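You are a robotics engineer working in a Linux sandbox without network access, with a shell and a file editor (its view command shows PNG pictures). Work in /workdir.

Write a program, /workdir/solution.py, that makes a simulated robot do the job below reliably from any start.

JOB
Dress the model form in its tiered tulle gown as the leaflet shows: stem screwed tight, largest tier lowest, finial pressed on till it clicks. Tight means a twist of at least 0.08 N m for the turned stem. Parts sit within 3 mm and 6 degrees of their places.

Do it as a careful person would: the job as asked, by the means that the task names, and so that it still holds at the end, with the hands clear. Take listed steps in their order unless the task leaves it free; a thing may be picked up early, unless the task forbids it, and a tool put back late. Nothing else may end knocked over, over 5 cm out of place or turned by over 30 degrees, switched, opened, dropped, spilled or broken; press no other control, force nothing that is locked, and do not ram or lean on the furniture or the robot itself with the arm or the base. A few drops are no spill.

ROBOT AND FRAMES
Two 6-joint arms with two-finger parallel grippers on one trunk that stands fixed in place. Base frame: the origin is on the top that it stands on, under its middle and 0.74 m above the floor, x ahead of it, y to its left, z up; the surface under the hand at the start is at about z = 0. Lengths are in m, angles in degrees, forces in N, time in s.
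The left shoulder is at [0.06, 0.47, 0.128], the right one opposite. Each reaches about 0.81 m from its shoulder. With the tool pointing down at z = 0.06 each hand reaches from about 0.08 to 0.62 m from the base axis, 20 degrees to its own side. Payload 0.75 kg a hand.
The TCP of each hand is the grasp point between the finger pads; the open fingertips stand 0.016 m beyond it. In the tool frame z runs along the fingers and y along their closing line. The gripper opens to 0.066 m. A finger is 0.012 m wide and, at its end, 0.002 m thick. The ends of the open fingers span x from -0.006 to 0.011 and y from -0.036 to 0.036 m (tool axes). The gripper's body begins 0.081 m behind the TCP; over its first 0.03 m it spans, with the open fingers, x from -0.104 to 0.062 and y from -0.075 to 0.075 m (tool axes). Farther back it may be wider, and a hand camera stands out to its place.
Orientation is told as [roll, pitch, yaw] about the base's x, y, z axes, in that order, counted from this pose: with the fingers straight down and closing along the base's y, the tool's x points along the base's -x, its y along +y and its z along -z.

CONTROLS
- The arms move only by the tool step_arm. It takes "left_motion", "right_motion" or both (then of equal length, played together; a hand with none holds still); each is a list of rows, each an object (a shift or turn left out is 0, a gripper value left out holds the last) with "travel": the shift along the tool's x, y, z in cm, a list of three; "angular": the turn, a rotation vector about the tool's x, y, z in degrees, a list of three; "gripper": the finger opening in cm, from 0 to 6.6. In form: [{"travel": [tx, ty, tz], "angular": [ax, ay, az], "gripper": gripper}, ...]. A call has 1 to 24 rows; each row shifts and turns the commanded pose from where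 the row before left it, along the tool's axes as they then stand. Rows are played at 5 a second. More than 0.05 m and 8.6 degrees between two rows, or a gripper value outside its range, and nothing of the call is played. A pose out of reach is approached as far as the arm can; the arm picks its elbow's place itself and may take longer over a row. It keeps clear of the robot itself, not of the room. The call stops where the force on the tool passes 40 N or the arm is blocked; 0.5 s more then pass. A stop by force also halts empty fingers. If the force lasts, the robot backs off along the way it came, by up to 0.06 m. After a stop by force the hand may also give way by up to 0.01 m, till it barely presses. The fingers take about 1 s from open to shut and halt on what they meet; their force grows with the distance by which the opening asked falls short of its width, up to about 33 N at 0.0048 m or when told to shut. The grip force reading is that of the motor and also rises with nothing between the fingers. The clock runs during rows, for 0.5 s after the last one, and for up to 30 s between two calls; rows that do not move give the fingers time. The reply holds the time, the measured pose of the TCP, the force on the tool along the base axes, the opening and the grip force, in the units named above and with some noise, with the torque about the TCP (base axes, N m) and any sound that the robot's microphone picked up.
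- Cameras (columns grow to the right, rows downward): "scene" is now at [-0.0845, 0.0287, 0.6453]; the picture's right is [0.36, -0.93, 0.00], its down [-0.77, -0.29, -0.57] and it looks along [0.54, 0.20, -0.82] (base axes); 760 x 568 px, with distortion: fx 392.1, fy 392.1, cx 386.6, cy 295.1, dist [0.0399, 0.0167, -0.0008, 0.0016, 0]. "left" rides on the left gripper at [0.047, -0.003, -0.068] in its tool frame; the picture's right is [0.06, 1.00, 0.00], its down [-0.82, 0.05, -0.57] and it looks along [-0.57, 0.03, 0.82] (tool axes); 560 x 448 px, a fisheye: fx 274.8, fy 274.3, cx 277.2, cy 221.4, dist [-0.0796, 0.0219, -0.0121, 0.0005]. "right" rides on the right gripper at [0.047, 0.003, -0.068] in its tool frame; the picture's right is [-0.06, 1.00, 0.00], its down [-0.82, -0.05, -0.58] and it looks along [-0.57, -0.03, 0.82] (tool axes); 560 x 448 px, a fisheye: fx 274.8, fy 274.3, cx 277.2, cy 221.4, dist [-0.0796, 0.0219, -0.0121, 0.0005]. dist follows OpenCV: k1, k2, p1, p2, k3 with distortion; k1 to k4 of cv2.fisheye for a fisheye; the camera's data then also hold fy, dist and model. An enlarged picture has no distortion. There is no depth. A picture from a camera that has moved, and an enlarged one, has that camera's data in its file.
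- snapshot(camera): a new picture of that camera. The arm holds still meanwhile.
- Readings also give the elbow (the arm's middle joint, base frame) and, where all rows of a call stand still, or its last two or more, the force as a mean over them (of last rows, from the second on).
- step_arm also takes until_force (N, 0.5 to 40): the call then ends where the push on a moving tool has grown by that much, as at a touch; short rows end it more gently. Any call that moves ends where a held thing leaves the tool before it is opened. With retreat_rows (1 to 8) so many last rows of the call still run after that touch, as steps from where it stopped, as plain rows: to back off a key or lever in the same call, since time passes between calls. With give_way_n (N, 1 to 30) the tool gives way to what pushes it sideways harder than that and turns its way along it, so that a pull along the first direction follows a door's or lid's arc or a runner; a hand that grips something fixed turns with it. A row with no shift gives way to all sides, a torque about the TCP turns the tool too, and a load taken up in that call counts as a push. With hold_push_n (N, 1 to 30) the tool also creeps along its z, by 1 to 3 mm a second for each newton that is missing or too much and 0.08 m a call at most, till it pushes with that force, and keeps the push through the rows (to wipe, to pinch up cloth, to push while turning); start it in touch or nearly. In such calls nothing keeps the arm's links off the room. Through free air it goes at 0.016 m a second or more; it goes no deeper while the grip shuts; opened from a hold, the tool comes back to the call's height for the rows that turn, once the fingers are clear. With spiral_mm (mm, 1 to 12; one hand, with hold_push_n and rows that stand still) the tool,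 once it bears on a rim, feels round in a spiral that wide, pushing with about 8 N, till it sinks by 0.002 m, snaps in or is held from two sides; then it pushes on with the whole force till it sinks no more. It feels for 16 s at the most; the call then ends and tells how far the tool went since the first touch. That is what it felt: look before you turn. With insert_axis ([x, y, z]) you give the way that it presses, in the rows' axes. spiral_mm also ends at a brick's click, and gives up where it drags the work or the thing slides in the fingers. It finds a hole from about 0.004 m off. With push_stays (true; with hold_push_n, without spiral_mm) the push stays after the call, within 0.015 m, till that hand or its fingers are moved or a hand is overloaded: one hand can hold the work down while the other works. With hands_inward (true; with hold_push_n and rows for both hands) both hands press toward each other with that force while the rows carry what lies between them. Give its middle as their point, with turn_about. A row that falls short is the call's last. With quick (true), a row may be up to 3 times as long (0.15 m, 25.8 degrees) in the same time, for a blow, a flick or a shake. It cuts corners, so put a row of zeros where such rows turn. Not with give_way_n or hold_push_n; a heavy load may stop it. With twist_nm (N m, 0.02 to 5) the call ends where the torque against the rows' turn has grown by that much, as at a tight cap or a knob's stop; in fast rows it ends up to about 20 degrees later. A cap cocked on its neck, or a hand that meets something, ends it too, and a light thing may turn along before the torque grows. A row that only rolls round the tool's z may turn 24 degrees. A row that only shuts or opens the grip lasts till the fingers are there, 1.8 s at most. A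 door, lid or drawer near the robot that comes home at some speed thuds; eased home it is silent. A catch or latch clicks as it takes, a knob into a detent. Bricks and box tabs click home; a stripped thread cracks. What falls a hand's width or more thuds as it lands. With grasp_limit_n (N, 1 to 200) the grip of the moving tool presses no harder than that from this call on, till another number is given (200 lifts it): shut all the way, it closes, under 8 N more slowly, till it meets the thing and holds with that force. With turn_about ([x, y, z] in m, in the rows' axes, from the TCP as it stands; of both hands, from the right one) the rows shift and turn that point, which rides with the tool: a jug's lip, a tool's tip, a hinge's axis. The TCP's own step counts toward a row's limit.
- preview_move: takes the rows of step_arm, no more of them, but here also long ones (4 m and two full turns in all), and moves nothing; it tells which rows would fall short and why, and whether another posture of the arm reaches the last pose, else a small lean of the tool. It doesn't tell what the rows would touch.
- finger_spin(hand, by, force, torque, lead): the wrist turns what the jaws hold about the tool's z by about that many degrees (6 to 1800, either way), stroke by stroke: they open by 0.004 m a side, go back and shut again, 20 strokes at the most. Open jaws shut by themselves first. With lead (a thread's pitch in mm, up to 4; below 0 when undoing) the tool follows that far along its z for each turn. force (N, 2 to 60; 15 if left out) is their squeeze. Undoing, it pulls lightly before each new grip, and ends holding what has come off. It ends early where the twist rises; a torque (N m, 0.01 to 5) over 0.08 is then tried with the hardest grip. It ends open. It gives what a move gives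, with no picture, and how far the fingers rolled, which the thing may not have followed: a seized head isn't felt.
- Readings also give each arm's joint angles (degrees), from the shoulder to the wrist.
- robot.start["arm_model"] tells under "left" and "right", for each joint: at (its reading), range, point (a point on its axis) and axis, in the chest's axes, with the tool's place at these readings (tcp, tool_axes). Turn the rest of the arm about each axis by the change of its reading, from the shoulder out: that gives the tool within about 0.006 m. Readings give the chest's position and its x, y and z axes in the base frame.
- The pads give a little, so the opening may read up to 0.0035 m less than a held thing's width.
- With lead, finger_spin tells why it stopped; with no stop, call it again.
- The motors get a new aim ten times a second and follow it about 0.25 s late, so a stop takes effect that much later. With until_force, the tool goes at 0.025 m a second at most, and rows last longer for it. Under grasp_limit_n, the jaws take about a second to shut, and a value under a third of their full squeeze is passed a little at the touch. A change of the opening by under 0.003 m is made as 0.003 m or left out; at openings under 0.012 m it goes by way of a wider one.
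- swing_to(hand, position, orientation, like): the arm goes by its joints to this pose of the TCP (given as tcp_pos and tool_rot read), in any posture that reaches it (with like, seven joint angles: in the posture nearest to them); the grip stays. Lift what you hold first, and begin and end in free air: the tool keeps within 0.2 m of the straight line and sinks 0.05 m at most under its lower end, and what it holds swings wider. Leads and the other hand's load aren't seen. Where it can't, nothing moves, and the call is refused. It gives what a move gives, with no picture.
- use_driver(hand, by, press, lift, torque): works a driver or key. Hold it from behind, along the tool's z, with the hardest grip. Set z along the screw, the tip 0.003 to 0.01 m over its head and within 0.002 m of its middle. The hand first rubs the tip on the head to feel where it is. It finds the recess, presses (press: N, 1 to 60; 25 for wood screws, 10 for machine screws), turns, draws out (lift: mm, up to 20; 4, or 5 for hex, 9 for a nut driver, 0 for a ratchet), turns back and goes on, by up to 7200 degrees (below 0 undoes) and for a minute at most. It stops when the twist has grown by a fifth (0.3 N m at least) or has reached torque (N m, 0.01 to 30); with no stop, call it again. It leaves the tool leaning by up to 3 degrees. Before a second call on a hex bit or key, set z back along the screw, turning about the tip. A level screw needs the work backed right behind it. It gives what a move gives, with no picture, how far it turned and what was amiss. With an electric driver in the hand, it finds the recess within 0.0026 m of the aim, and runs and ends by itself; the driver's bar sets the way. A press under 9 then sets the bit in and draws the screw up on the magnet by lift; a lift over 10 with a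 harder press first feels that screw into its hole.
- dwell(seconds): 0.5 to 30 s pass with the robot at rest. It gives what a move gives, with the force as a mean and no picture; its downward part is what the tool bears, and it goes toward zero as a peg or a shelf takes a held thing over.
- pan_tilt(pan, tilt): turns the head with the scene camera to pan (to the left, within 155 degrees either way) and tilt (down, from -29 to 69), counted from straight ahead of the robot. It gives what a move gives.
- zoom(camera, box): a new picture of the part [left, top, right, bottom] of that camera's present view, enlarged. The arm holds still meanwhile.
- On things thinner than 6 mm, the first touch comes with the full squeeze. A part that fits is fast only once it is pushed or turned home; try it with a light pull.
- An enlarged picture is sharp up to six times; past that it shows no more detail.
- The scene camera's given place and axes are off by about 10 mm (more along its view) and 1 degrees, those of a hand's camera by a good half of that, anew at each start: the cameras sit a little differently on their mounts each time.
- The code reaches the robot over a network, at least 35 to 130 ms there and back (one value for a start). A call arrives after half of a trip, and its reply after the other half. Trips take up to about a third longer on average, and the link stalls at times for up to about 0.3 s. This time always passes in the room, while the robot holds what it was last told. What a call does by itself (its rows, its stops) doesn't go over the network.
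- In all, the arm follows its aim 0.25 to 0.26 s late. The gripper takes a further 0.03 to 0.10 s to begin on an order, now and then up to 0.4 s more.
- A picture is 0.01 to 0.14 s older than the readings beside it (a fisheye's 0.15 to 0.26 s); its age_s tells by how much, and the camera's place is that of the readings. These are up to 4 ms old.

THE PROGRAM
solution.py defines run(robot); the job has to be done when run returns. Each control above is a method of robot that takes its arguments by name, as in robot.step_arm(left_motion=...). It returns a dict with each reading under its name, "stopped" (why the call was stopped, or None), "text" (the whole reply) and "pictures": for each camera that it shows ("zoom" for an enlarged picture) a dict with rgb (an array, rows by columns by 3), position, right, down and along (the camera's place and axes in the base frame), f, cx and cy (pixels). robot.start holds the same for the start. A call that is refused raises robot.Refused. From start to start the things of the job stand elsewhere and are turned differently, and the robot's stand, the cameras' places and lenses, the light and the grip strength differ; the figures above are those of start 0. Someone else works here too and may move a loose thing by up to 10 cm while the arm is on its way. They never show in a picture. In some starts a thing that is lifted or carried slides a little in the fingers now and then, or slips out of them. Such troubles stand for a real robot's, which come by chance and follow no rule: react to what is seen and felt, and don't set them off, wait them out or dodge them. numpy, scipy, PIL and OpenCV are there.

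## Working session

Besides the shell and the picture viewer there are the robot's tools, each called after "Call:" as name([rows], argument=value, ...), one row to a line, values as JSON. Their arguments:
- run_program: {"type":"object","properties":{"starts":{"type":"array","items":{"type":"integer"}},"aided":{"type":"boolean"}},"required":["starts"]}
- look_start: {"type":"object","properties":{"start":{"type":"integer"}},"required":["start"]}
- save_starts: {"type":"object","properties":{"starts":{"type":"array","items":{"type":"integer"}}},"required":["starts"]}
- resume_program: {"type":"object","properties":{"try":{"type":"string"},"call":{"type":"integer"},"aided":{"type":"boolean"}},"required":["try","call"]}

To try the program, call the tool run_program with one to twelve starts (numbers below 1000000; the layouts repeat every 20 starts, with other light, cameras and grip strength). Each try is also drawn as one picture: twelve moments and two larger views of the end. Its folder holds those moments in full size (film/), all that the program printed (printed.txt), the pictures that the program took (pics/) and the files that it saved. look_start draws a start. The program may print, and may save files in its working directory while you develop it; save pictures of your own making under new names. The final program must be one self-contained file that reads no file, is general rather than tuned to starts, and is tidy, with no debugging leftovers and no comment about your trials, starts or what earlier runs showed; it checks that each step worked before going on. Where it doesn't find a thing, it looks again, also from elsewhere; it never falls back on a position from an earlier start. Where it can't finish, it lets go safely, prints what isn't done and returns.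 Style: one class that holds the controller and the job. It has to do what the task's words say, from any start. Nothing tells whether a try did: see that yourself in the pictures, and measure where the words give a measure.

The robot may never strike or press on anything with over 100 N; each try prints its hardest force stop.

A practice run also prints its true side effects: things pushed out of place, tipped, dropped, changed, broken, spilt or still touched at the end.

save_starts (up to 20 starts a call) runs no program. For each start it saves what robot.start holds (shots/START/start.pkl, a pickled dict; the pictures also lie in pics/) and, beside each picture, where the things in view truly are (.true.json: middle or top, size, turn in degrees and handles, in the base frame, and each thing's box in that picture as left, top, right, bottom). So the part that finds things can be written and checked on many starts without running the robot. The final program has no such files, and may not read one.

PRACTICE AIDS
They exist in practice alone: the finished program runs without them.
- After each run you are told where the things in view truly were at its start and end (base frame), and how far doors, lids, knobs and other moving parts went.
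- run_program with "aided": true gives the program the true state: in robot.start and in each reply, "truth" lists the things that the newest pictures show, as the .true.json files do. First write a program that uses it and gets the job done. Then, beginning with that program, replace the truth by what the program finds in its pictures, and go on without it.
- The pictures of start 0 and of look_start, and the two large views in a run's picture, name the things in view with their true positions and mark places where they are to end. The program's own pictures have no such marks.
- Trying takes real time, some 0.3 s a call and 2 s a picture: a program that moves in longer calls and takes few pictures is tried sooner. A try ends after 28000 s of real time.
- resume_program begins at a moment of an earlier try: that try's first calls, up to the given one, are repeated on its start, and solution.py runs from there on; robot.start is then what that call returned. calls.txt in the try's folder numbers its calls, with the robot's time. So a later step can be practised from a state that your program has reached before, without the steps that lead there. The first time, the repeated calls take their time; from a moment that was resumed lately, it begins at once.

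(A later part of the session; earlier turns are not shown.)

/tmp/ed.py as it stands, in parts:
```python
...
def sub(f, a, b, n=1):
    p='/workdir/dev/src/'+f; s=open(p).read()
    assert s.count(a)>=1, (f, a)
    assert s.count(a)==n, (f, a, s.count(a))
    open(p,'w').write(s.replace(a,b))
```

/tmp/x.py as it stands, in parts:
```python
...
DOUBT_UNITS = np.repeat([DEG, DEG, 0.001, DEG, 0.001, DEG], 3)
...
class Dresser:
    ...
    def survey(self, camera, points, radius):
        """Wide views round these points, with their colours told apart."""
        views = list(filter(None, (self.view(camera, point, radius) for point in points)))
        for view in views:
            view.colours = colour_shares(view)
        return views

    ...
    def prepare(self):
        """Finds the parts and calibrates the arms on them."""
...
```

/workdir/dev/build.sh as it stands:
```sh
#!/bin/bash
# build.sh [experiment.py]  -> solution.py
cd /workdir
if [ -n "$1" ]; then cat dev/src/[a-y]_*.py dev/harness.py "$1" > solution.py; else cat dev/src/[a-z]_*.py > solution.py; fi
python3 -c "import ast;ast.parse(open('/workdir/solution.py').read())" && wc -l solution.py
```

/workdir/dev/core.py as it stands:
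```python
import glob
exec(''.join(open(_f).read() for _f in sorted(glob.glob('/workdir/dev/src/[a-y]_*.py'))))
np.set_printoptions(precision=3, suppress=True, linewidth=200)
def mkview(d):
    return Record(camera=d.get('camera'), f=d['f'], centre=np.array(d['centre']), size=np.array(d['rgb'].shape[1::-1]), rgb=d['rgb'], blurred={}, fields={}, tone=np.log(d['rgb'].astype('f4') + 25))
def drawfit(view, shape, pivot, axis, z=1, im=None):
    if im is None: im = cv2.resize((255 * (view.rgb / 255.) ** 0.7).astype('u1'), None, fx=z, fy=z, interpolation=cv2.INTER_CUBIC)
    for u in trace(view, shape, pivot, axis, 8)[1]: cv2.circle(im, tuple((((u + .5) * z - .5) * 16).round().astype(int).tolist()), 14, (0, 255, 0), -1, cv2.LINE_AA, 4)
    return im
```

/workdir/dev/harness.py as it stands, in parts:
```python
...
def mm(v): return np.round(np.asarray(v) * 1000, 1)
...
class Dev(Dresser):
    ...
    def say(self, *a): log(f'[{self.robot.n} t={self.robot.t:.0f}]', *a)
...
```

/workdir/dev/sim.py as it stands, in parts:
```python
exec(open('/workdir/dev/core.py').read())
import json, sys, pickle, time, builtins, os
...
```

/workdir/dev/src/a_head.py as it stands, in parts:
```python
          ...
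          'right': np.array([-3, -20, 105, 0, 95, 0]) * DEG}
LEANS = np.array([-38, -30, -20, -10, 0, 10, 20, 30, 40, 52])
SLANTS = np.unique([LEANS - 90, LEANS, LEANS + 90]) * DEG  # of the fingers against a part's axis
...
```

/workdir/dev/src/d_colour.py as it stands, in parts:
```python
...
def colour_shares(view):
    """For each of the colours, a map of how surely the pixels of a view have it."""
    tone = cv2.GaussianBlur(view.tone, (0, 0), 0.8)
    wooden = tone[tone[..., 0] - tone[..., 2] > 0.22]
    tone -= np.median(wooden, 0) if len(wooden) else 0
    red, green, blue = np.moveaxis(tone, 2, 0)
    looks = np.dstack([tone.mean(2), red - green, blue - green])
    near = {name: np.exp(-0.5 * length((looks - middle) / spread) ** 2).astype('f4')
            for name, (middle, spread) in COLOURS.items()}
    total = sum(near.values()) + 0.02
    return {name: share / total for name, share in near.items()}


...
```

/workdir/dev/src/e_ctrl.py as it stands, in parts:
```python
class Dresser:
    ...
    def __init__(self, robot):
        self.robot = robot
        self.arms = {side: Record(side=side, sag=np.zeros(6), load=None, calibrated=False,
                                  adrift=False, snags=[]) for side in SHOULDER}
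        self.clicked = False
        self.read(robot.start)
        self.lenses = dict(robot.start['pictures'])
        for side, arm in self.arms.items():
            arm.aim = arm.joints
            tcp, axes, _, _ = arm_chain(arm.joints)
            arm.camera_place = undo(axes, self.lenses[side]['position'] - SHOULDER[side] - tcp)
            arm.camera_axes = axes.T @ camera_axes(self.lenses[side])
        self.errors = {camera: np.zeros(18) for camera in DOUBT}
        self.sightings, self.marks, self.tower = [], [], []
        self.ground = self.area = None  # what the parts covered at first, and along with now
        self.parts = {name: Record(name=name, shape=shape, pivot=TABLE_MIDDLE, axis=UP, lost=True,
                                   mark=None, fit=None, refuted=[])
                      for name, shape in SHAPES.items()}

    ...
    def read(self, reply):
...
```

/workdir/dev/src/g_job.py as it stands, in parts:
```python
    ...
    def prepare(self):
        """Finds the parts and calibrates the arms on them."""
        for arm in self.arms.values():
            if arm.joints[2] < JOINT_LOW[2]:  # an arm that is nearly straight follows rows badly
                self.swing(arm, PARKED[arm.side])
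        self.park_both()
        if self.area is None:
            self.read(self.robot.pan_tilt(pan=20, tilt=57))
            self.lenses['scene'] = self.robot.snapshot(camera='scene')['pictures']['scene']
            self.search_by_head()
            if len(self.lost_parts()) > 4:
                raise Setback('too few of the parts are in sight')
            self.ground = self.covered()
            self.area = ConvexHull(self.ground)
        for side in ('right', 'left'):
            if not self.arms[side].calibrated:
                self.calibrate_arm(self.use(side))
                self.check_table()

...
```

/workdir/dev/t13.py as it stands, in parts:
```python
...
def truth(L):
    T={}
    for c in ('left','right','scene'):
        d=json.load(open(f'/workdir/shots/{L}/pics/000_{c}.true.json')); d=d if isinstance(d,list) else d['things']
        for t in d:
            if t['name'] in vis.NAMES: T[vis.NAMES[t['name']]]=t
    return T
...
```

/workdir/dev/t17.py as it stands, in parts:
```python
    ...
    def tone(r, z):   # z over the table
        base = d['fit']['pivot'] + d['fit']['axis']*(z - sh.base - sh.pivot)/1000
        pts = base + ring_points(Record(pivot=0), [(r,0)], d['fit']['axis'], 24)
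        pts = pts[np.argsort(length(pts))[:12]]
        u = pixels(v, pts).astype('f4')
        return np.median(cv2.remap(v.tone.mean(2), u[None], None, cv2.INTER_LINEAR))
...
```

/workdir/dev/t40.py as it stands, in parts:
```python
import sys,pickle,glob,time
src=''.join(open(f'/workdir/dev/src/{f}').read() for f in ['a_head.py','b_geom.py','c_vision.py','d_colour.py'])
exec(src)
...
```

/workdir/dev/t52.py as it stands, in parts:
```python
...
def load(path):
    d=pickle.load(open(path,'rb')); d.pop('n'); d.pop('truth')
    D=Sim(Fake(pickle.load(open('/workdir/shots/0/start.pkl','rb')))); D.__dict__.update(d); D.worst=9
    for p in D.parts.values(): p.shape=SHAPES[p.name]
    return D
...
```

View /workdir/runs/077_start274/film.png

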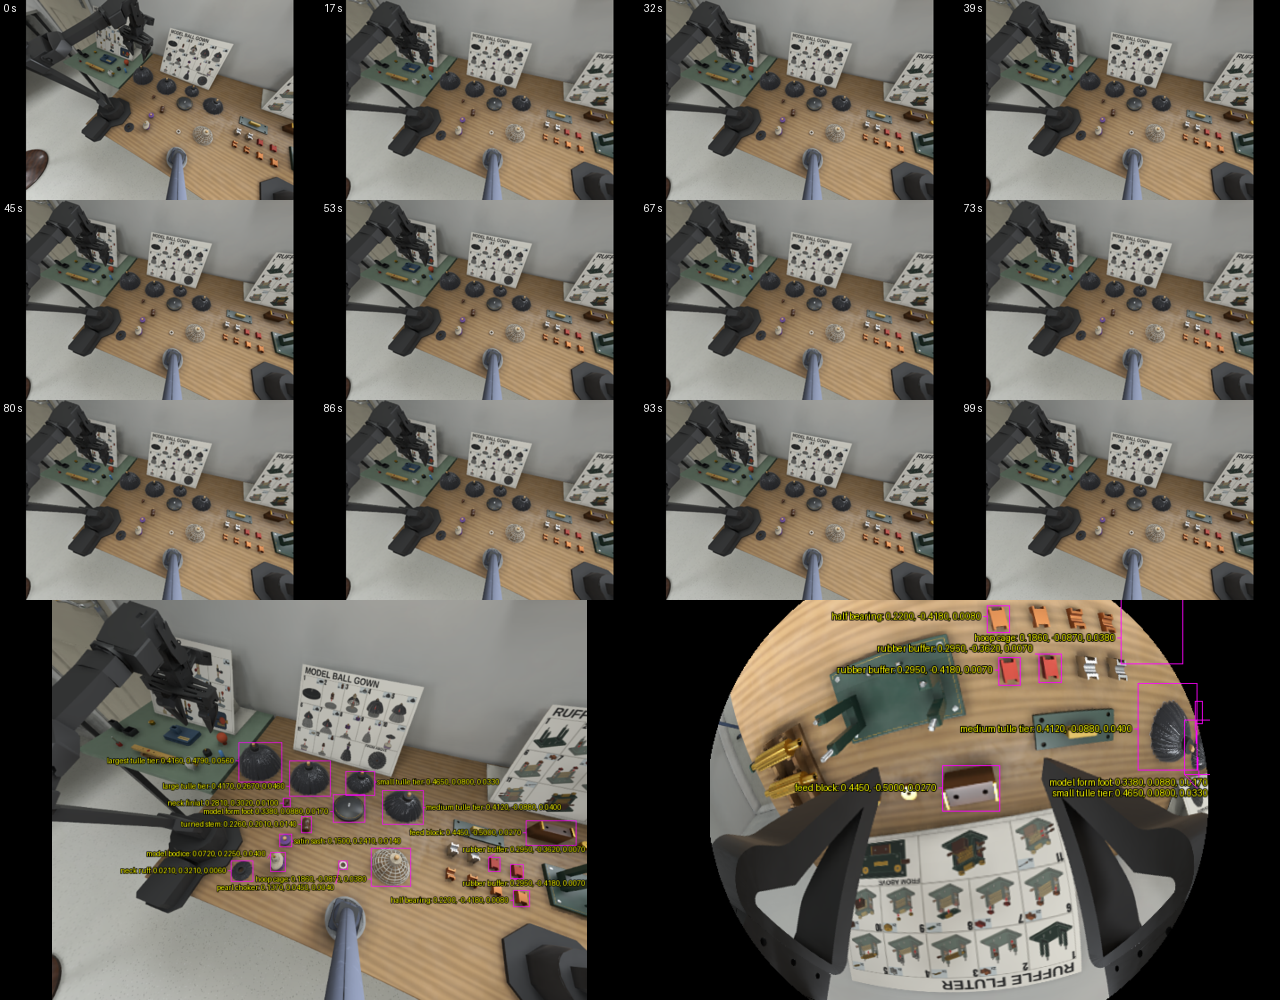

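View /workdir/runs/077_start276/film.png

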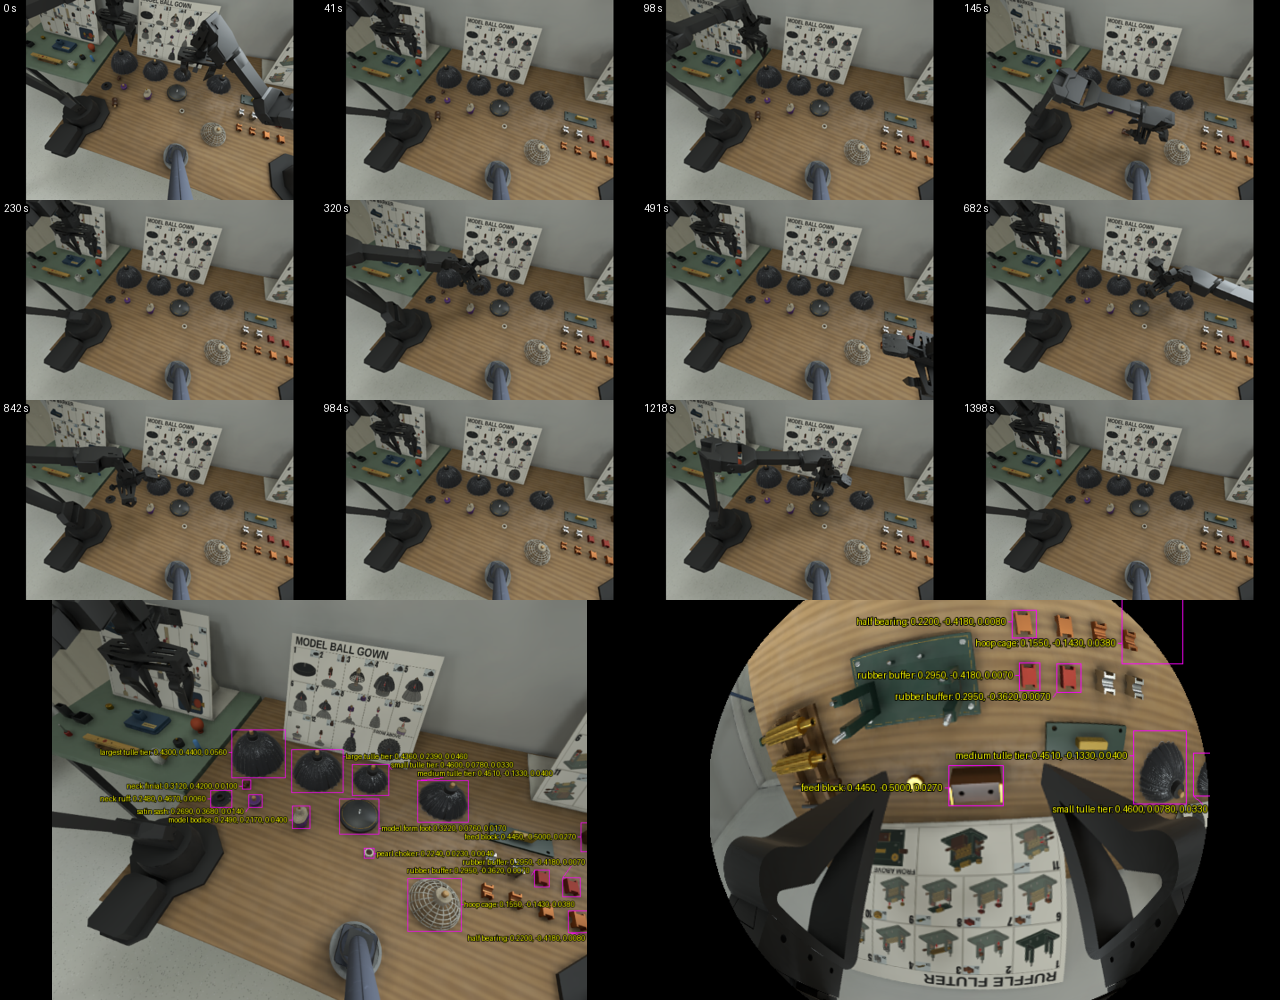

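```bash
cd /workdir; cat > dev/e74.py <<'EOF'
class Look(Dev):
    def calibrate_arm(self, arm): raise KeyError
    def search_by_head(self):
        super().search_by_head()
        self.say('scene errors', np.round(self.errors['scene'] / DOUBT_UNITS, 1)[12:].tolist())
        for p in self.parts.values(): self.say(p.name, 'LOST' if p.lost else mm(p.pivot), self.robot.truth.get(p.name, {}).get('centre'))
@guard
def run(robot):
    D = Look(robot)
    try: D.prepare()
    except (KeyError, Setback) as e: D.say('END', repr(e))
EOF
dev/build.sh dev/e74.py; cat runs/077_start274/pics/004_scene.json; echo; cat runs/076_start254/pics/004_scene.json; echo; cat runs/077_start274/pics/011_zoom.json
```

```text
1985 solution.py
{"position": [-0.0865, 0.0266, 0.6425], "right": [0.3413, -0.9399, 0.0], "down": [-0.7883, -0.2863, -0.5446], "along": [0.5119, 0.1859, -0.8387], "f": 307.5, "cx": 386.6, "cy": 295.1, "fy": 307.5, "dist": [0.0399, 0.0167, -0.0008, 0.0016, 0], "model": "radial", "age_s": 0.026}

{"position": [-0.0865, 0.0266, 0.6425], "right": [0.3413, -0.94, 0.0], "down": [-0.7883, -0.2862, -0.5446], "along": [0.5119, 0.1859, -0.8387], "f": 1850.8, "cx": 515.5, "cy": 652.6, "age_s": 0.026}cat: runs/076_start254/pics/004_scene.json: No such file or directory
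```

Call:
run_program(starts=[274], aided=true)

```text
start 274: the program ran to its end; ended at 17 s after 16 calls; force stops 0; side effects: none; picture: runs/078_start274/film.png
truly, at the start (base frame, m): model form foot middle [0.338, 0.088, 0.017], turned -85.0 degrees; hoop cage middle [0.186, -0.087, 0.038], turned 155.0 degrees; largest tulle tier middle [0.416, 0.479, 0.056], turned 87.0 degrees; large tulle tier middle [0.417, 0.267, 0.046], turned 164.0 degrees; medium tulle tier middle [0.412, -0.088, 0.04], turned 30.0 degrees; small tulle tier middle [0.465, 0.08, 0.033], turned 90.0 degrees; satin sash middle [0.15, 0.241, 0.014], turned 4.0 degrees; model bodice middle [0.072, 0.225, 0.04], turned 20.0 degrees; neck ruff middle [0.021, 0.321, 0.006], turned -108.0 degrees; pearl choker middle [0.137, 0.045, 0.004], turned 9.0 degrees; turned stem middle [0.226, 0.201, 0.014], turned 107.0 degrees; neck finial middle [0.281, 0.302, 0.01], turned -177.0 degrees; feed block middle [0.445, -0.5, 0.027], turned -90.0 degrees; rubber buffer middle [0.295, -0.418, 0.007], turned -90.0 degrees; thumb nut middle [0.445, -0.595, 0.008], turned 90.0 degrees; fluter yoke middle [0.39, -0.325, 0.014], turned -90.0 degrees
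truly, at the end (base frame, m): model form foot middle [0.338, 0.088, 0.017], turned -85.0 degrees; hoop cage middle [0.186, -0.087, 0.038], turned 155.0 degrees; largest tulle tier middle [0.416, 0.479, 0.056], turned 87.0 degrees; large tulle tier middle [0.417, 0.267, 0.046], turned 164.0 degrees; medium tulle tier middle [0.412, -0.088, 0.04], turned 30.0 degrees; small tulle tier middle [0.465, 0.08, 0.033], turned 90.0 degrees; satin sash middle [0.15, 0.241, 0.014], turned 4.0 degrees; model bodice middle [0.072, 0.225, 0.04], turned 20.0 degrees; neck ruff middle [0.021, 0.321, 0.006], turned -108.0 degrees; pearl choker middle [0.137, 0.045, 0.004], turned 9.0 degrees; turned stem middle [0.226, 0.201, 0.014], turned 107.0 degrees; neck finial middle [0.281, 0.302, 0.01], turned -177.0 degrees; rubber buffer middle [0.295, -0.418, 0.007], turned -90.0 degrees; feed block middle [0.445, -0.5, 0.027], turned -90.0 degrees; half bearing middle [0.22, -0.418, 0.008], turned -90.0 degrees; rubber buffer middle [0.295, -0.362, 0.007], turned -90.0 degrees
```

```bash
cd /workdir; cp dev/final_v4.py solution.py; cut -c1-200 runs/078_start274/dev.log
```

```text
[10 t=4]   guesses largest 0 [(25, [393.0, 258.0, 98.0])]
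[10 t=4]   guesses large 0 [(45, [410.0, 266.0, 78.0])]
[10 t=4]   guesses medium 0 [(9, [444.0, 78.0, 65.0])]
[10 t=4]   guesses small 0 [(31, [457.0, 80.0, 51.0])]
[10 t=4]   guesses sash 0 [(49, [144.0, 242.0, 14.0])]
[10 t=4]   guesses sash 90 [(12, [145.0, 243.0, 17.0])]
[10 t=4]   guesses bodice 110 [(4, [562.0, 32.0, 10.0])]
[10 t=4]   guesses ruff 0 [(37, [14.0, 322.0, 7.0]), (3, [280.0, -250.0, 7.0])]
[10 t=4]   guesses finial 90 [(12, [208.0, -246.0, 10.0]), (11, [208.0, -246.0, 10.0])]
[10 t=4]   guesses finial 0 [(2, [210.0, -303.0, 13.0])]
[11 t=4]   fit scene large r4 pw 0.54 at [411.1 266.6  76.9] mv [ 0.8  0.3 -1.1] tilt 0.6 dt 0.6
[12 t=4]   fit scene small r4 pw 0.57 at [461.6  79.5  52.5] mv [-1.6 -0.3  1.5] tilt 0.2 dt 0.2
[13 t=4]   fit scene sash r4 pw 0.56 at [147.2 242.5  14.2] mv [-0.4 -0.3  0.2] tilt 1.0 dt 1.0
[14 t=4]   fit scene bodice r4 pw 0.29 at [563.9  31.1  10. ] mv [-0.7 -0.   0.2] tilt 113.2 dt 2.1
[15 t=4]   fit scene ruff r4 pw 0.46 at [ 14.4 318.3  12.7] mv [-1.1 -2.7  5.7] tilt 1.1 dt 1.1
[16 t=4]   fit scene finial r4 pw 0.27 at [ 212.  -250.9    7.1] mv [ 1.7 -1.7 -3.4] tilt 87.1 dt 1.7
[16 t=4] scene errors [-0.0, 0.4, 1.1, 0.1, 0.2, -0.2]
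[16 t=4] foot LOST [0.338, 0.088, 0.017]
[16 t=4] stem LOST [0.226, 0.201, 0.014]
[16 t=4] cage LOST [0.186, -0.087, 0.038]
[16 t=4] largest LOST [0.416, 0.479, 0.056]
[16 t=4] large [411.4 263.5  78. ] [0.417, 0.267, 0.046]
[16 t=4] medium LOST [0.412, -0.088, 0.04]
[16 t=4] small [459.3  77.1  51. ] [0.465, 0.08, 0.033]
[16 t=4] sash [145.2 238.9  14. ] [0.15, 0.241, 0.014]
[16 t=4] bodice LOST [0.072, 0.225, 0.04]
[16 t=4] ruff [ 15.9 318.8   7. ] [0.021, 0.321, 0.006]
[16 t=4] choker LOST [0.137, 0.045, 0.004]
[16 t=4] finial LOST [0.281, 0.302, 0.01]
[16 t=4] END Setback('too few of the parts are in sight')
```

```bash
cd /workdir; python3 - <<'EOF'
import glob, json, numpy as np, cv2
F = {}
for f in glob.glob('runs/*/pics/000_scene.json'):
    s = f.split('/')[1]; F[int(s.split('start')[1])] = json.load(open(f))['f']
v = sorted(F.items(), key=lambda x: x[1]); print(len(v), v[:25], v[-5:])
ims = [cv2.imread(f) for f in sorted(glob.glob('runs/078_start274/fits/*survey.jpg'))]
cv2.imwrite('/tmp/m.png', np.vstack([np.hstack(ims[:3]), np.hstack(ims[3:6])])[::1, ::1])
print(ims[0].shape)
EOF
for k in 005 006 007 008 009 010; do cat runs/077_start274/pics/${k}_zoom.json | cut -c150-; echo; done
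```

```text
252 [(114, 278.3), (187, 278.6), (152, 279.0), (76, 279.7), (231, 279.9), (131, 280.1), (129, 280.4), (172, 281.4), (103, 281.9), (270, 282.0), (191, 282.2), (39, 282.5), (168, 282.6), (305, 282.6), (163, 283.5), (122, 283.5), (40, 283.6), (218, 284.2), (179, 284.4), (123, 284.4), (127, 284.5), (21, 287.7), (219, 287.9), (291, 288.5), (78, 288.6)] [(14, 398.1), (64, 398.4), (225, 398.9), (215, 398.9), (227, 399.6)]
(568, 760, 3)
: 739.2, "cx": 149.1, "cy": 67.3, "age_s": 0.043}

883.4, "cx": 464.9, "cy": 149.6, "age_s": 0.036}

995.9, "cx": 827.7, "cy": 252.2, "age_s": 0.04}

1049.9, "cx": -14.9, "cy": 306.1, "age_s": 0.033}

1155.4, "cx": 351.2, "cy": 422.3, "age_s": 0.05}

1233.5, "cx": 732.5, "cy": 540.7, "age_s": 0.044}
```

View /tmp/m.png

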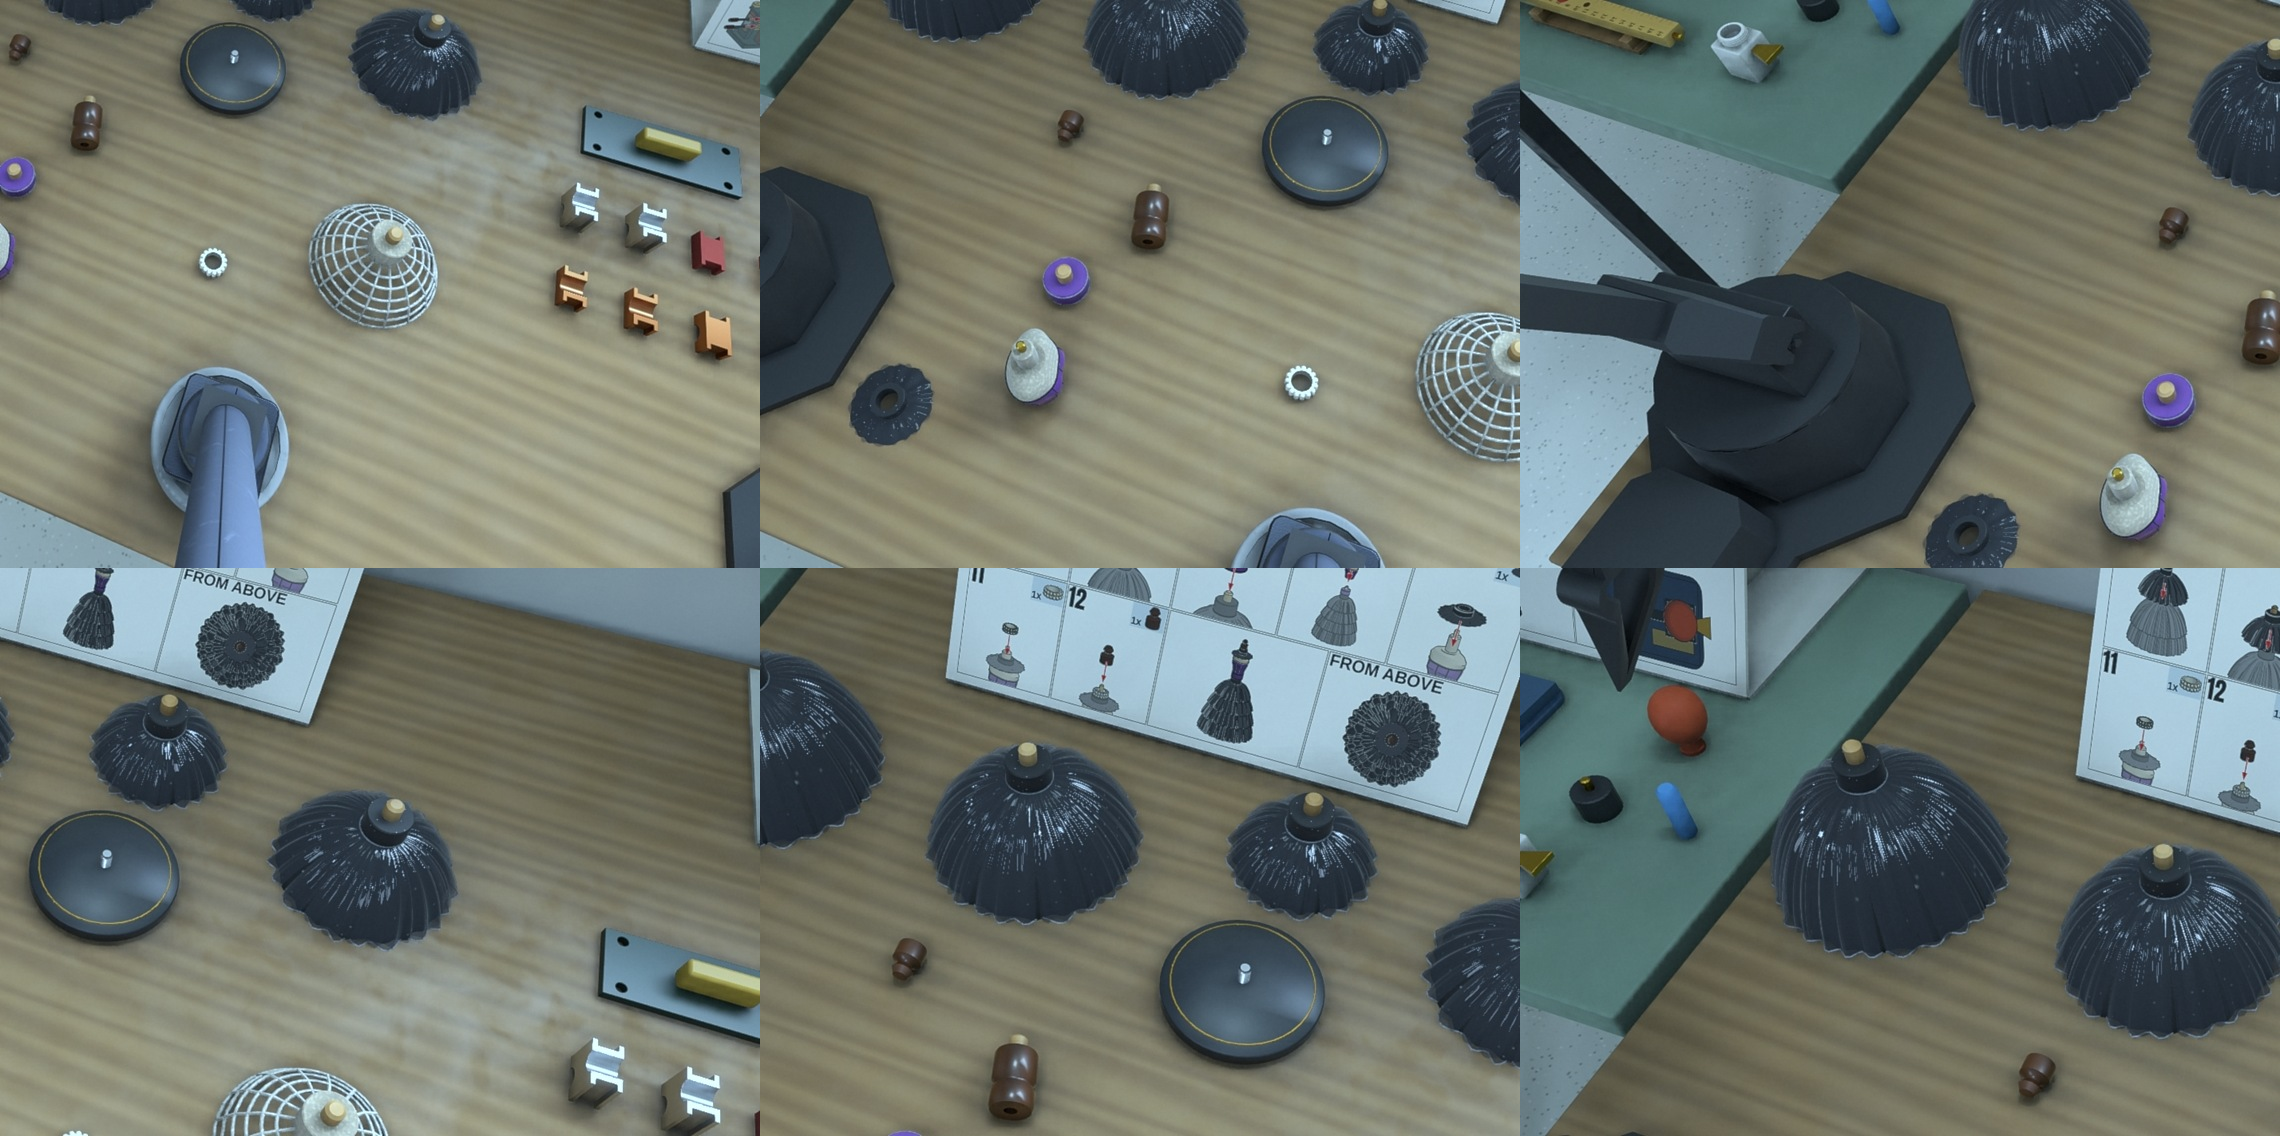

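```bash
cd /workdir; cat > /tmp/wb.py <<'EOF'
import glob, numpy as np, cv2, collections, random
fs = collections.defaultdict(list)
for f in sorted(glob.glob('runs/0[4-7]*/fits/*survey.jpg')): fs[f.split('/')[1]].append(f)
R = []
for run, L in fs.items():
    for f in [x for x in L if 'scene' in x][:7] + [x for x in L if 'scene' not in x][:6]:
        rgb = cv2.imread(f, cv2.IMREAD_REDUCED_COLOR_4)[..., ::-1]; t = np.log(rgb + np.float32(25)).reshape(-1, 3); w = t[:, 0] - t[:, 2]
        old = t[w > 0.22]; old = np.median(old, 0) if len(old) else np.zeros(3)
        row = [f, (w > 0.22).mean(), old]
        for p, d in ((90, 0.22), (85, 0.2), (80, 0.18)):
            row.append(np.median(t[w > np.percentile(w, p) - d], 0))
        R.append(row)
import pickle; pickle.dump(R, open('/tmp/wb.pkl', 'wb'))
def ch(m): return np.array([m.mean(), m[0] - m[1], m[2] - m[1]])
print(len(R))
W = collections.defaultdict(list)
for r in R:
    if 'scene' in r[0]: W[r[0].split('/')[1]].append(r[4][0] - r[4][2])
v = sorted((round(float(np.median(x)), 2), k) for k, x in W.items()); print(v[:14], v[len(v) // 2], v[-3:])
for k in (3, 4, 5):
    for cam in (True, False):
        D = np.array([abs(ch(r[k]) - ch(r[2])) for r in R if ('scene' in r[0]) == cam]); print(k, 'scene' if cam else 'hand', len(D), np.percentile(D, [50, 90, 99, 100], axis=0).round(3).tolist())
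for r in sorted(R, key=lambda r: -abs(ch(r[3]) - ch(r[2]))[1:].max())[:24]: print(r[0][5:], round(r[1], 2), ch(r[2]).round(2), ch(r[3]).round(2), ch(r[4]).round(2))
EOF
time python3 /tmp/wb.py
```

```text
1137
[(0.16, '078_start274'), (0.23, '040_start85'), (0.35, '052_start176'), (0.35, '076_start258'), (0.36, '040_start92'), (0.37, '041_start115'), (0.37, '062_start304'), (0.38, '044_start121'), (0.38, '045_start135'), (0.38, '045_start139'), (0.38, '048_start162'), (0.38, '049_start168'), (0.38, '059_start199'), (0.38, '076_start256')] (0.43, '062_start309') [(0.52, '045_start132'), (0.52, '049_start212'), (0.55, '045_start137')]
3 scene 1066 [[0.0, 0.0, 0.0], [0.004, 0.008, 0.008], [0.024, 0.013, 0.013], [0.431, 0.207, 0.21]]
3 hand 71 [[0.002, 0.002, 0.0], [0.008, 0.008, 0.008], [0.017, 0.026, 0.011], [0.018, 0.029, 0.011]]
4 scene 1066 [[0.0, 0.0, 0.0], [0.004, 0.008, 0.008], [0.023, 0.014, 0.013], [0.431, 0.207, 0.21]]
4 hand 71 [[0.003, 0.002, 0.002], [0.01, 0.014, 0.01], [0.055, 0.105, 0.086], [0.12, 0.156, 0.103]]
5 scene 1066 [[0.0, 0.0, 0.0], [0.005, 0.008, 0.008], [0.023, 0.012, 0.014], [0.431, 0.207, 0.21]]
5 hand 71 [[0.004, 0.002, 0.003], [0.088, 0.141, 0.056], [0.2, 0.163, 0.125], [0.207, 0.178, 0.127]]
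078_start274/fits/0008_scene_survey.jpg 0.01 [ 4.64  0.03 -0.33] [ 4.92  0.01 -0.12] [ 4.92  0.01 -0.12]
078_start274/fits/0005_scene_survey.jpg 0.02 [ 4.65  0.2  -0.3 ] [ 5.08 -0.01 -0.13] [ 5.08 -0.01 -0.13]
078_start274/fits/0010_scene_survey.jpg 0.02 [ 4.61  0.21 -0.23] [ 4.79  0.02 -0.16] [ 4.79  0.02 -0.16]
078_start274/fits/0009_scene_survey.jpg 0.01 [ 4.47  0.13 -0.16] [ 4.89  0.01 -0.15] [ 4.89  0.01 -0.15]
078_start274/fits/0007_scene_survey.jpg 0.02 [ 4.73  0.04 -0.26] [ 4.89  0.02 -0.16] [ 4.89  0.02 -0.16]
078_start274/fits/0006_scene_survey.jpg 0.01 [ 4.68  0.04 -0.21] [ 5.    0.01 -0.15] [ 5.    0.01 -0.15]
040_start85/fits/0009_scene_survey.jpg 0.29 [ 4.82  0.04 -0.21] [ 4.97  0.03 -0.17] [ 4.97  0.03 -0.17]
062_start311/fits/0337_left_survey.jpg 0.25 [ 4.81  0.18 -0.3 ] [ 4.81  0.21 -0.29] [ 4.81  0.2  -0.29]
068_start317/fits/0517_left_survey.jpg 0.25 [ 4.87  0.19 -0.3 ] [ 4.87  0.22 -0.29] [ 4.87  0.22 -0.29]
040_start85/fits/0006_scene_survey.jpg 0.32 [ 5.14  0.03 -0.2 ] [ 5.13  0.02 -0.18] [ 5.13  0.02 -0.18]
040_start85/fits/0044_scene_survey.jpg 0.26 [ 4.97  0.05 -0.21] [ 5.05  0.03 -0.19] [ 5.05  0.03 -0.19]
062_start303/fits/0009_scene_survey.jpg 0.64 [ 4.69  0.19 -0.26] [ 4.69  0.2  -0.25] [ 4.69  0.2  -0.25]
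040_start85/fits/0007_scene_survey.jpg 0.44 [ 5.    0.04 -0.21] [ 5.03  0.04 -0.2 ] [ 5.03  0.04 -0.2 ]
068_start313/fits/0049_scene_survey.jpg 0.52 [ 4.81  0.2  -0.29] [ 4.81  0.22 -0.29] [ 4.81  0.22 -0.29]
040_start84/fits/0011_scene_survey.jpg 0.39 [ 4.53  0.18 -0.29] [ 4.52  0.18 -0.3 ] [ 4.52  0.18 -0.3 ]
068_start313/fits/0008_scene_survey.jpg 0.49 [ 4.71  0.2  -0.3 ] [ 4.68  0.21 -0.3 ] [ 4.68  0.21 -0.3 ]
062_start311/fits/0340_right_survey.jpg 0.52 [ 4.87  0.21 -0.29] [ 4.86  0.22 -0.29] [ 4.86  0.22 -0.29]
040_start92/fits/0011_scene_survey.jpg 0.46 [ 4.55  0.16 -0.22] [ 4.54  0.15 -0.23] [ 4.54  0.15 -0.23]
049_start212/fits/0011_scene_survey.jpg 0.48 [ 4.61  0.23 -0.28] [ 4.61  0.23 -0.29] [ 4.61  0.23 -0.29]
059_start188/fits/0011_scene_survey.jpg 0.52 [ 4.56  0.15 -0.25] [ 4.56  0.15 -0.26] [ 4.56  0.15 -0.25]
059_start200/fits/0011_scene_survey.jpg 0.4 [ 4.59  0.2  -0.29] [ 4.6   0.21 -0.28] [ 4.6   0.21 -0.28]
040_start80/fits/0043_scene_survey.jpg 0.5 [ 4.81  0.18 -0.3 ] [ 4.82  0.19 -0.3 ] [ 4.82  0.19 -0.3 ]
044_start128/fits/0010_scene_survey.jpg 0.57 [ 4.6   0.18 -0.27] [ 4.6   0.18 -0.26] [ 4.6   0.18 -0.26]
041_start109/fits/0011_scene_survey.jpg 0.4 [ 4.64  0.2  -0.27] [ 4.64  0.2  -0.26] [ 4.64  0.2  -0.26]
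real	0m5.820s
user	0m4.811s
sys	0m0.258s
```

```bash
cd /workdir; cat > /tmp/p.py <<'EOF'
exec(open('/tmp/ed.py').read())
sub('d_colour.py', """    wooden = tone[tone[..., 0] - tone[..., 2] > 0.22]
    tone -= np.median(wooden, 0) if len(wooden) else 0
""", """    warmth = tone[..., 0] - tone[..., 2]  # in any light, the wood is the warmest large surface
    tone -= np.median(tone[warmth > np.percentile(warmth, 90) - 0.22], 0)
""")
sub('a_head.py', """LEANS = np.array(""", """OUTLOOKS = ((20, 57), (10, 61), (30, 53))  # pan and tilt of the head (degrees), tried in turn
LEANS = np.array(""")
sub('e_ctrl.py', """        self.clicked = False
        self.read(robot.start)""", """        self.clicked, self.looks = False, 0
        self.read(robot.start)""")
sub('g_job.py', """            self.read(self.robot.pan_tilt(pan=20, tilt=57))
""", """            pan, tilt = OUTLOOKS[self.looks % len(OUTLOOKS)]
            self.looks += 1
            self.read(self.robot.pan_tilt(pan=pan, tilt=tilt))
""")
EOF
cat /tmp/ed.py; python3 /tmp/p.py; diff -r dev/src dev/src_bak13
cat > /tmp/carry.py <<'EOF'
exec(open('/workdir/dev/core.py').read())
import re
for d in sorted(glob.glob('/workdir/runs/076_*')):
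    L = [l for l in open(d + '/dev.log') if ' MOVE stem' in l or ' MOVE finial' in l]
    print(d[-3:], ' || '.join(re.sub(r'\s+', ' ', ' '.join(l.split()[3:])).replace('.0', '').replace('.', '') for l in L))
EOF
python3 /tmp/carry.py
```

```text
import re
def sub(f, a, b, n=1):
    p='/workdir/dev/src/'+f; s=open(p).read()
    assert s.count(a)>=1, (f, a)
    assert s.count(a)==n, (f, a, s.count(a))
    open(p,'w').write(s.replace(a,b))
diff -r dev/src/a_head.py dev/src_bak13/a_head.py
36d35
< OUTLOOKS = ((20, 57), (10, 61), (30, 53))  # pan and tilt of the head (degrees), tried in turn
diff -r dev/src/d_colour.py dev/src_bak13/d_colour.py
5,6c5,6
<     warmth = tone[..., 0] - tone[..., 2]  # in any light, the wood is the warmest large surface
<     tone -= np.median(tone[warmth > np.percentile(warmth, 90) - 0.22], 0)
---
>     wooden = tone[tone[..., 0] - tone[..., 2] > 0.22]
>     tone -= np.median(wooden, 0) if len(wooden) else 0
diff -r dev/src/e_ctrl.py dev/src_bak13/e_ctrl.py
8c8
<         self.clicked, self.looks = False, 0
---
>         self.clicked = False
diff -r dev/src/g_job.py dev/src_bak13/g_job.py
469,471c469
<             pan, tilt = OUTLOOKS[self.looks % len(OUTLOOKS)]
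<             self.looks += 1
<             self.read(self.robot.pan_tilt(pan=pan, tilt=tilt))
---
>             self.read(self.robot.pan_tilt(pan=20, tilt=57))
249 stem left from [335 143 14] to [185 285 26] lean 52 -38 || stem left from [185 284 26] FORM [327 38 46] lean -0 -0 || stem right from [523 -22 14] to [ 350 -180 14] lean 19 20 || stem left from [ 351 -181 15] to [275 255 26] lean 52 -38 || stem left from [275 254 26] FORM [328 38 46] lean -0 -0 || finial left from [132 217 10] to [245 315 10] lean 9 10 || finial left from [248 315 10] FORM [327 36 273] lean -38 52
250 stem right from [111 86 14] to [275 -45 14] lean 0 -0 || stem left from [274 -44 15] to [155 210 26] lean 53 -38 || stem left from [155 209 26] FORM [307 100 46] lean -0 -0 || finial left from [187 326 10] FORM [307 100 273] lean -36 52
253 stem left from [116 190 14] to [155 180 26] lean -38 52 || stem left from [120 129 14] to [155 120 14] lean 8 10 || stem left from [156 121 15] to [155 180 26] lean -38 52 || stem left from [155 179 26] FORM [305 98 46] lean -0 -0 || finial left from [268 350 10] FORM [306 99 273] lean -38 52
254 stem left from [234 211 14] to [170 150 14] lean -1 -0 || stem left from [170 149 14] to [110 135 26] lean -38 52 || stem left from [110 133 26] FORM [352 102 46] lean -0 -0 || finial left from [286 315 10] FORM [351 102 273] lean -39 52
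255 stem left from [187 182 14] to [ 320 -105 14] lean 20 20 || stem left from [ 321 -106 14] to [200 270 26] lean 52 -38 || stem left from [201 272 26] FORM [297 84 46] lean -0 -0 || finial left from [238 217 10] FORM [296 84 273] lean -38 52
256 stem left from [157 360 14] to [245 -75 14] lean -10 10 END || stem right from [247 -75 15] to [155 180 26] lean -39 52 || stem left from [153 182 26] FORM [319 70 46] lean -0 -0 || finial left from [313 414 10] to [230 300 10] lean 0 -0 || finial left from [232 297 8] FORM [319 69 273] lean -39 52
257 stem left from [213 258 14] to [200 315 26] lean 52 -38 || stem left from [199 314 26] FORM [285 60 46] lean -0 -0 || finial left from [198 493 10] to [305 300 10] lean 10 10 || finial left from [307 299 11] FORM [283 60 273] lean -38 52
258 stem left from [287 334 14] to [185 270 14] lean 9 10 || stem left from [281 336 14] to [320 330 14] lean 1 0 || stem left from [321 329 14] to [320 330 26] lean -38 52 || stem left from [320 332 26] FORM [288 72 46] lean -0 -0 || finial left from [ 86 170 10] FORM [288 70 273] lean -38 52
259 stem left from [298 177 14] to [320 495 14] lean -0 -0 || stem left from [320 494 15] to [260 360 26] lean 52 -38 || stem left from [261 360 26] FORM [323 74 46] lean -0 -0 || finial left from [143 125 10] to [350 300 10] lean -0 -0 || finial left from [351 300 10] FORM [324 72 273] lean -38 52
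265 stem left from [184 273 14] to [275 375 14] lean 3 0 || stem left from [277 376 14] to [200 315 26] lean 52 -38 || stem left from [199 315 26] FORM [ 84 228 46] lean -0 -0 || finial left from [312 94 10] FORM [ 84 225 273] lean -38 52
271 stem left from [170 224 14] to [305 255 26] lean -38 52 || stem left from [306 255 26] FORM [327 118 46] lean -0 -0 || finial left from [170 72 10] to [320 345 10] lean -0 -0 || finial left from [319 351 10] FORM [327 114 273] lean -38 52
272 stem left from [226 221 14] to [200 285 26] lean 53 -38 || stem left from [200 285 26] FORM [318 19 46] lean -0 -0 || finial left from [322 165 10] to [365 300 10] lean 19 20 || finial left from [362 297 11] FORM [319 23 273] lean -38 52
```

```bash
cd /workdir; awk '$2>112 && $2<175' runs/077_start276/calls.txt | grep -v preview | tr '\n' ';'; echo; ls runs/077_start276/film; ls runs/077_start276/pics | grep png | awk -F_ '$1>230 && $1<420' | tr '\n' ' '
```

```text
220 117.9 s step_arm;221 118.0 s zoom;222 119.3 s step_arm;223 120.5 s step_arm;224 121.7 s step_arm;225 122.8 s step_arm;226 124.0 s step_arm;227 125.2 s step_arm;228 126.5 s step_arm;229 127.6 s step_arm;230 129.2 s step_arm;231 130.4 s step_arm;232 130.4 s zoom;233 133.9 s step_arm;234 134.0 s zoom;235 135.2 s step_arm;236 136.2 s step_arm;237 138.2 s step_arm;238 139.6 s step_arm;239 139.6 s zoom;250 144.7 s step_arm;251 144.7 s zoom;252 146.0 s step_arm;253 147.2 s step_arm;254 148.4 s step_arm;255 149.5 s step_arm;256 150.7 s step_arm;257 151.9 s step_arm;258 153.7 s step_arm;259 155.1 s step_arm;260 155.1 s zoom;261 158.5 s step_arm;262 159.6 s dwell;263 160.3 s swing_to;264 161.9 s step_arm;265 166.5 s step_arm;266 170.3 s step_arm;267 170.4 s zoom;268 172.4 s step_arm;269 172.5 s zoom;270 172.7 s zoom;
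00_0s.png
01_41s.png
02_98s.png
03_145s.png
04_230s.png
05_320s.png
06_491s.png
07_682s.png
08_842s.png
09_984s.png
10_1218s.png
11_1398s.png
237_zoom.png 249_zoom.png 252_zoom.png 257_zoom.png 270_zoom.png 280_zoom.png 288_zoom.png 291_zoom.png 292_zoom.png 294_zoom.png 295_zoom.png 296_zoom.png 297_zoom.png 298_zoom.png 299_zoom.png 300_zoom.png 303_zoom.png 304_zoom.png 306_zoom.png 307_zoom.png 310_zoom.png 312_zoom.png 313_zoom.png 315_zoom.png 316_zoom.png 318_zoom.png 319_zoom.png 322_zoom.png 324_zoom.png 325_zoom.png 327_zoom.png 328_zoom.png 330_zoom.png 333_zoom.png 334_zoom.png 336_zoom.png 337_zoom.png 407_zoom.png 411_zoom.png 414_zoom.png 415_zoom.png 417_zoom.png 418_zoom.png 419_zoom.png 
```

```bash
cd /workdir; ls dev; cat dev/build.sh; cat dev/e74.py; wc -l dev/src/*.py; df -h . | tail -1
```

```text
__pycache__
build.sh
core.py
dims.json
drift.py
e1.py
e2.py
e3.py
e4.py
e40.py
e41.py
e5.py
e50.py
e51.py
e52.py
e6.py
e60.py
e61.py
e70.py
e71.py
e72.py
e73.py
e74.py
final_v1.py
final_v2.py
final_v3.py
final_v4.py
fm.py
full.py
grid.py
harness.py
harness_old.py
items.pkl
kin.py
kin0.py
lg.sh
lib0.py
logmont.py
mont.py
mv1.py
mv2.py
mv3.py
mv4.py
prof.py
q.py
r1.py
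r2.py
r2x.py
r3.py
r4.py
res5.pkl
sim.py
src
src_bak1
src_bak10
src_bak11
src_bak12
src_bak13
src_bak2
src_bak3
src_bak4
src_bak5
src_bak6
src_bak7
src_bak8
src_bak9
t1.py
t10.py
t11.py
t12.py
t13.py
t14.py
t15.py
t16.py
t17.py
t18.py
t19.py
t2.py
t20.py
t3.py
t30.py
t31.py
t32.py
t33.py
t34.py
t35.py
t36.py
t37.py
t38.py
t39.py
t4.py
t40.py
t41.py
t42.py
t43.py
t44.py
t45.py
t46.py
t47.py
t48.py
t49.py
t5.py
t50.py
t51.py
t52.py
t53.py
t54.py
t55.py
t56.py
t57.py
t58.py
t59.py
t6.py
t60.py
t7.py
t70.py
t71.py
t72.py
t73.py
t8.py
t9.py
tab.py
tiles.py
vis.py
which.txt
x1.py
x10.py
x11.py
x12.py
x13.py
x14.py
x2.py
x3.py
x4.py
x5.py
x6.py
x7.py
x8.py
x9.py
zone_fit.pkl
zone_net.npy
#!/bin/bash
# build.sh [experiment.py]  -> solution.py
cd /workdir
if [ -n "$1" ]; then cat dev/src/[a-y]_*.py dev/harness.py "$1" > solution.py; else cat dev/src/[a-z]_*.py > solution.py; fi
python3 -c "import ast;ast.parse(open('/workdir/solution.py').read())" && wc -l solution.py
class Look(Dev):
    def calibrate_arm(self, arm): raise KeyError
    def search_by_head(self):
        super().search_by_head()
        self.say('scene errors', np.round(self.errors['scene'] / DOUBT_UNITS, 1)[12:].tolist())
        for p in self.parts.values(): self.say(p.name, 'LOST' if p.lost else mm(p.pivot), self.robot.truth.get(p.name, {}).get('centre'))
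@guard
def run(robot):
    D = Look(robot)
    try: D.prepare()
    except (KeyError, Setback) as e: D.say('END', repr(e))
  193 dev/src/a_head.py
  192 dev/src/b_geom.py
  188 dev/src/c_vision.py
   49 dev/src/d_colour.py
  447 dev/src/e_ctrl.py
  200 dev/src/f_find.py
  557 dev/src/g_job.py
    4 dev/src/z_run.py
 1830 total
/dev/vda        252G   53G   29G  65% /
```

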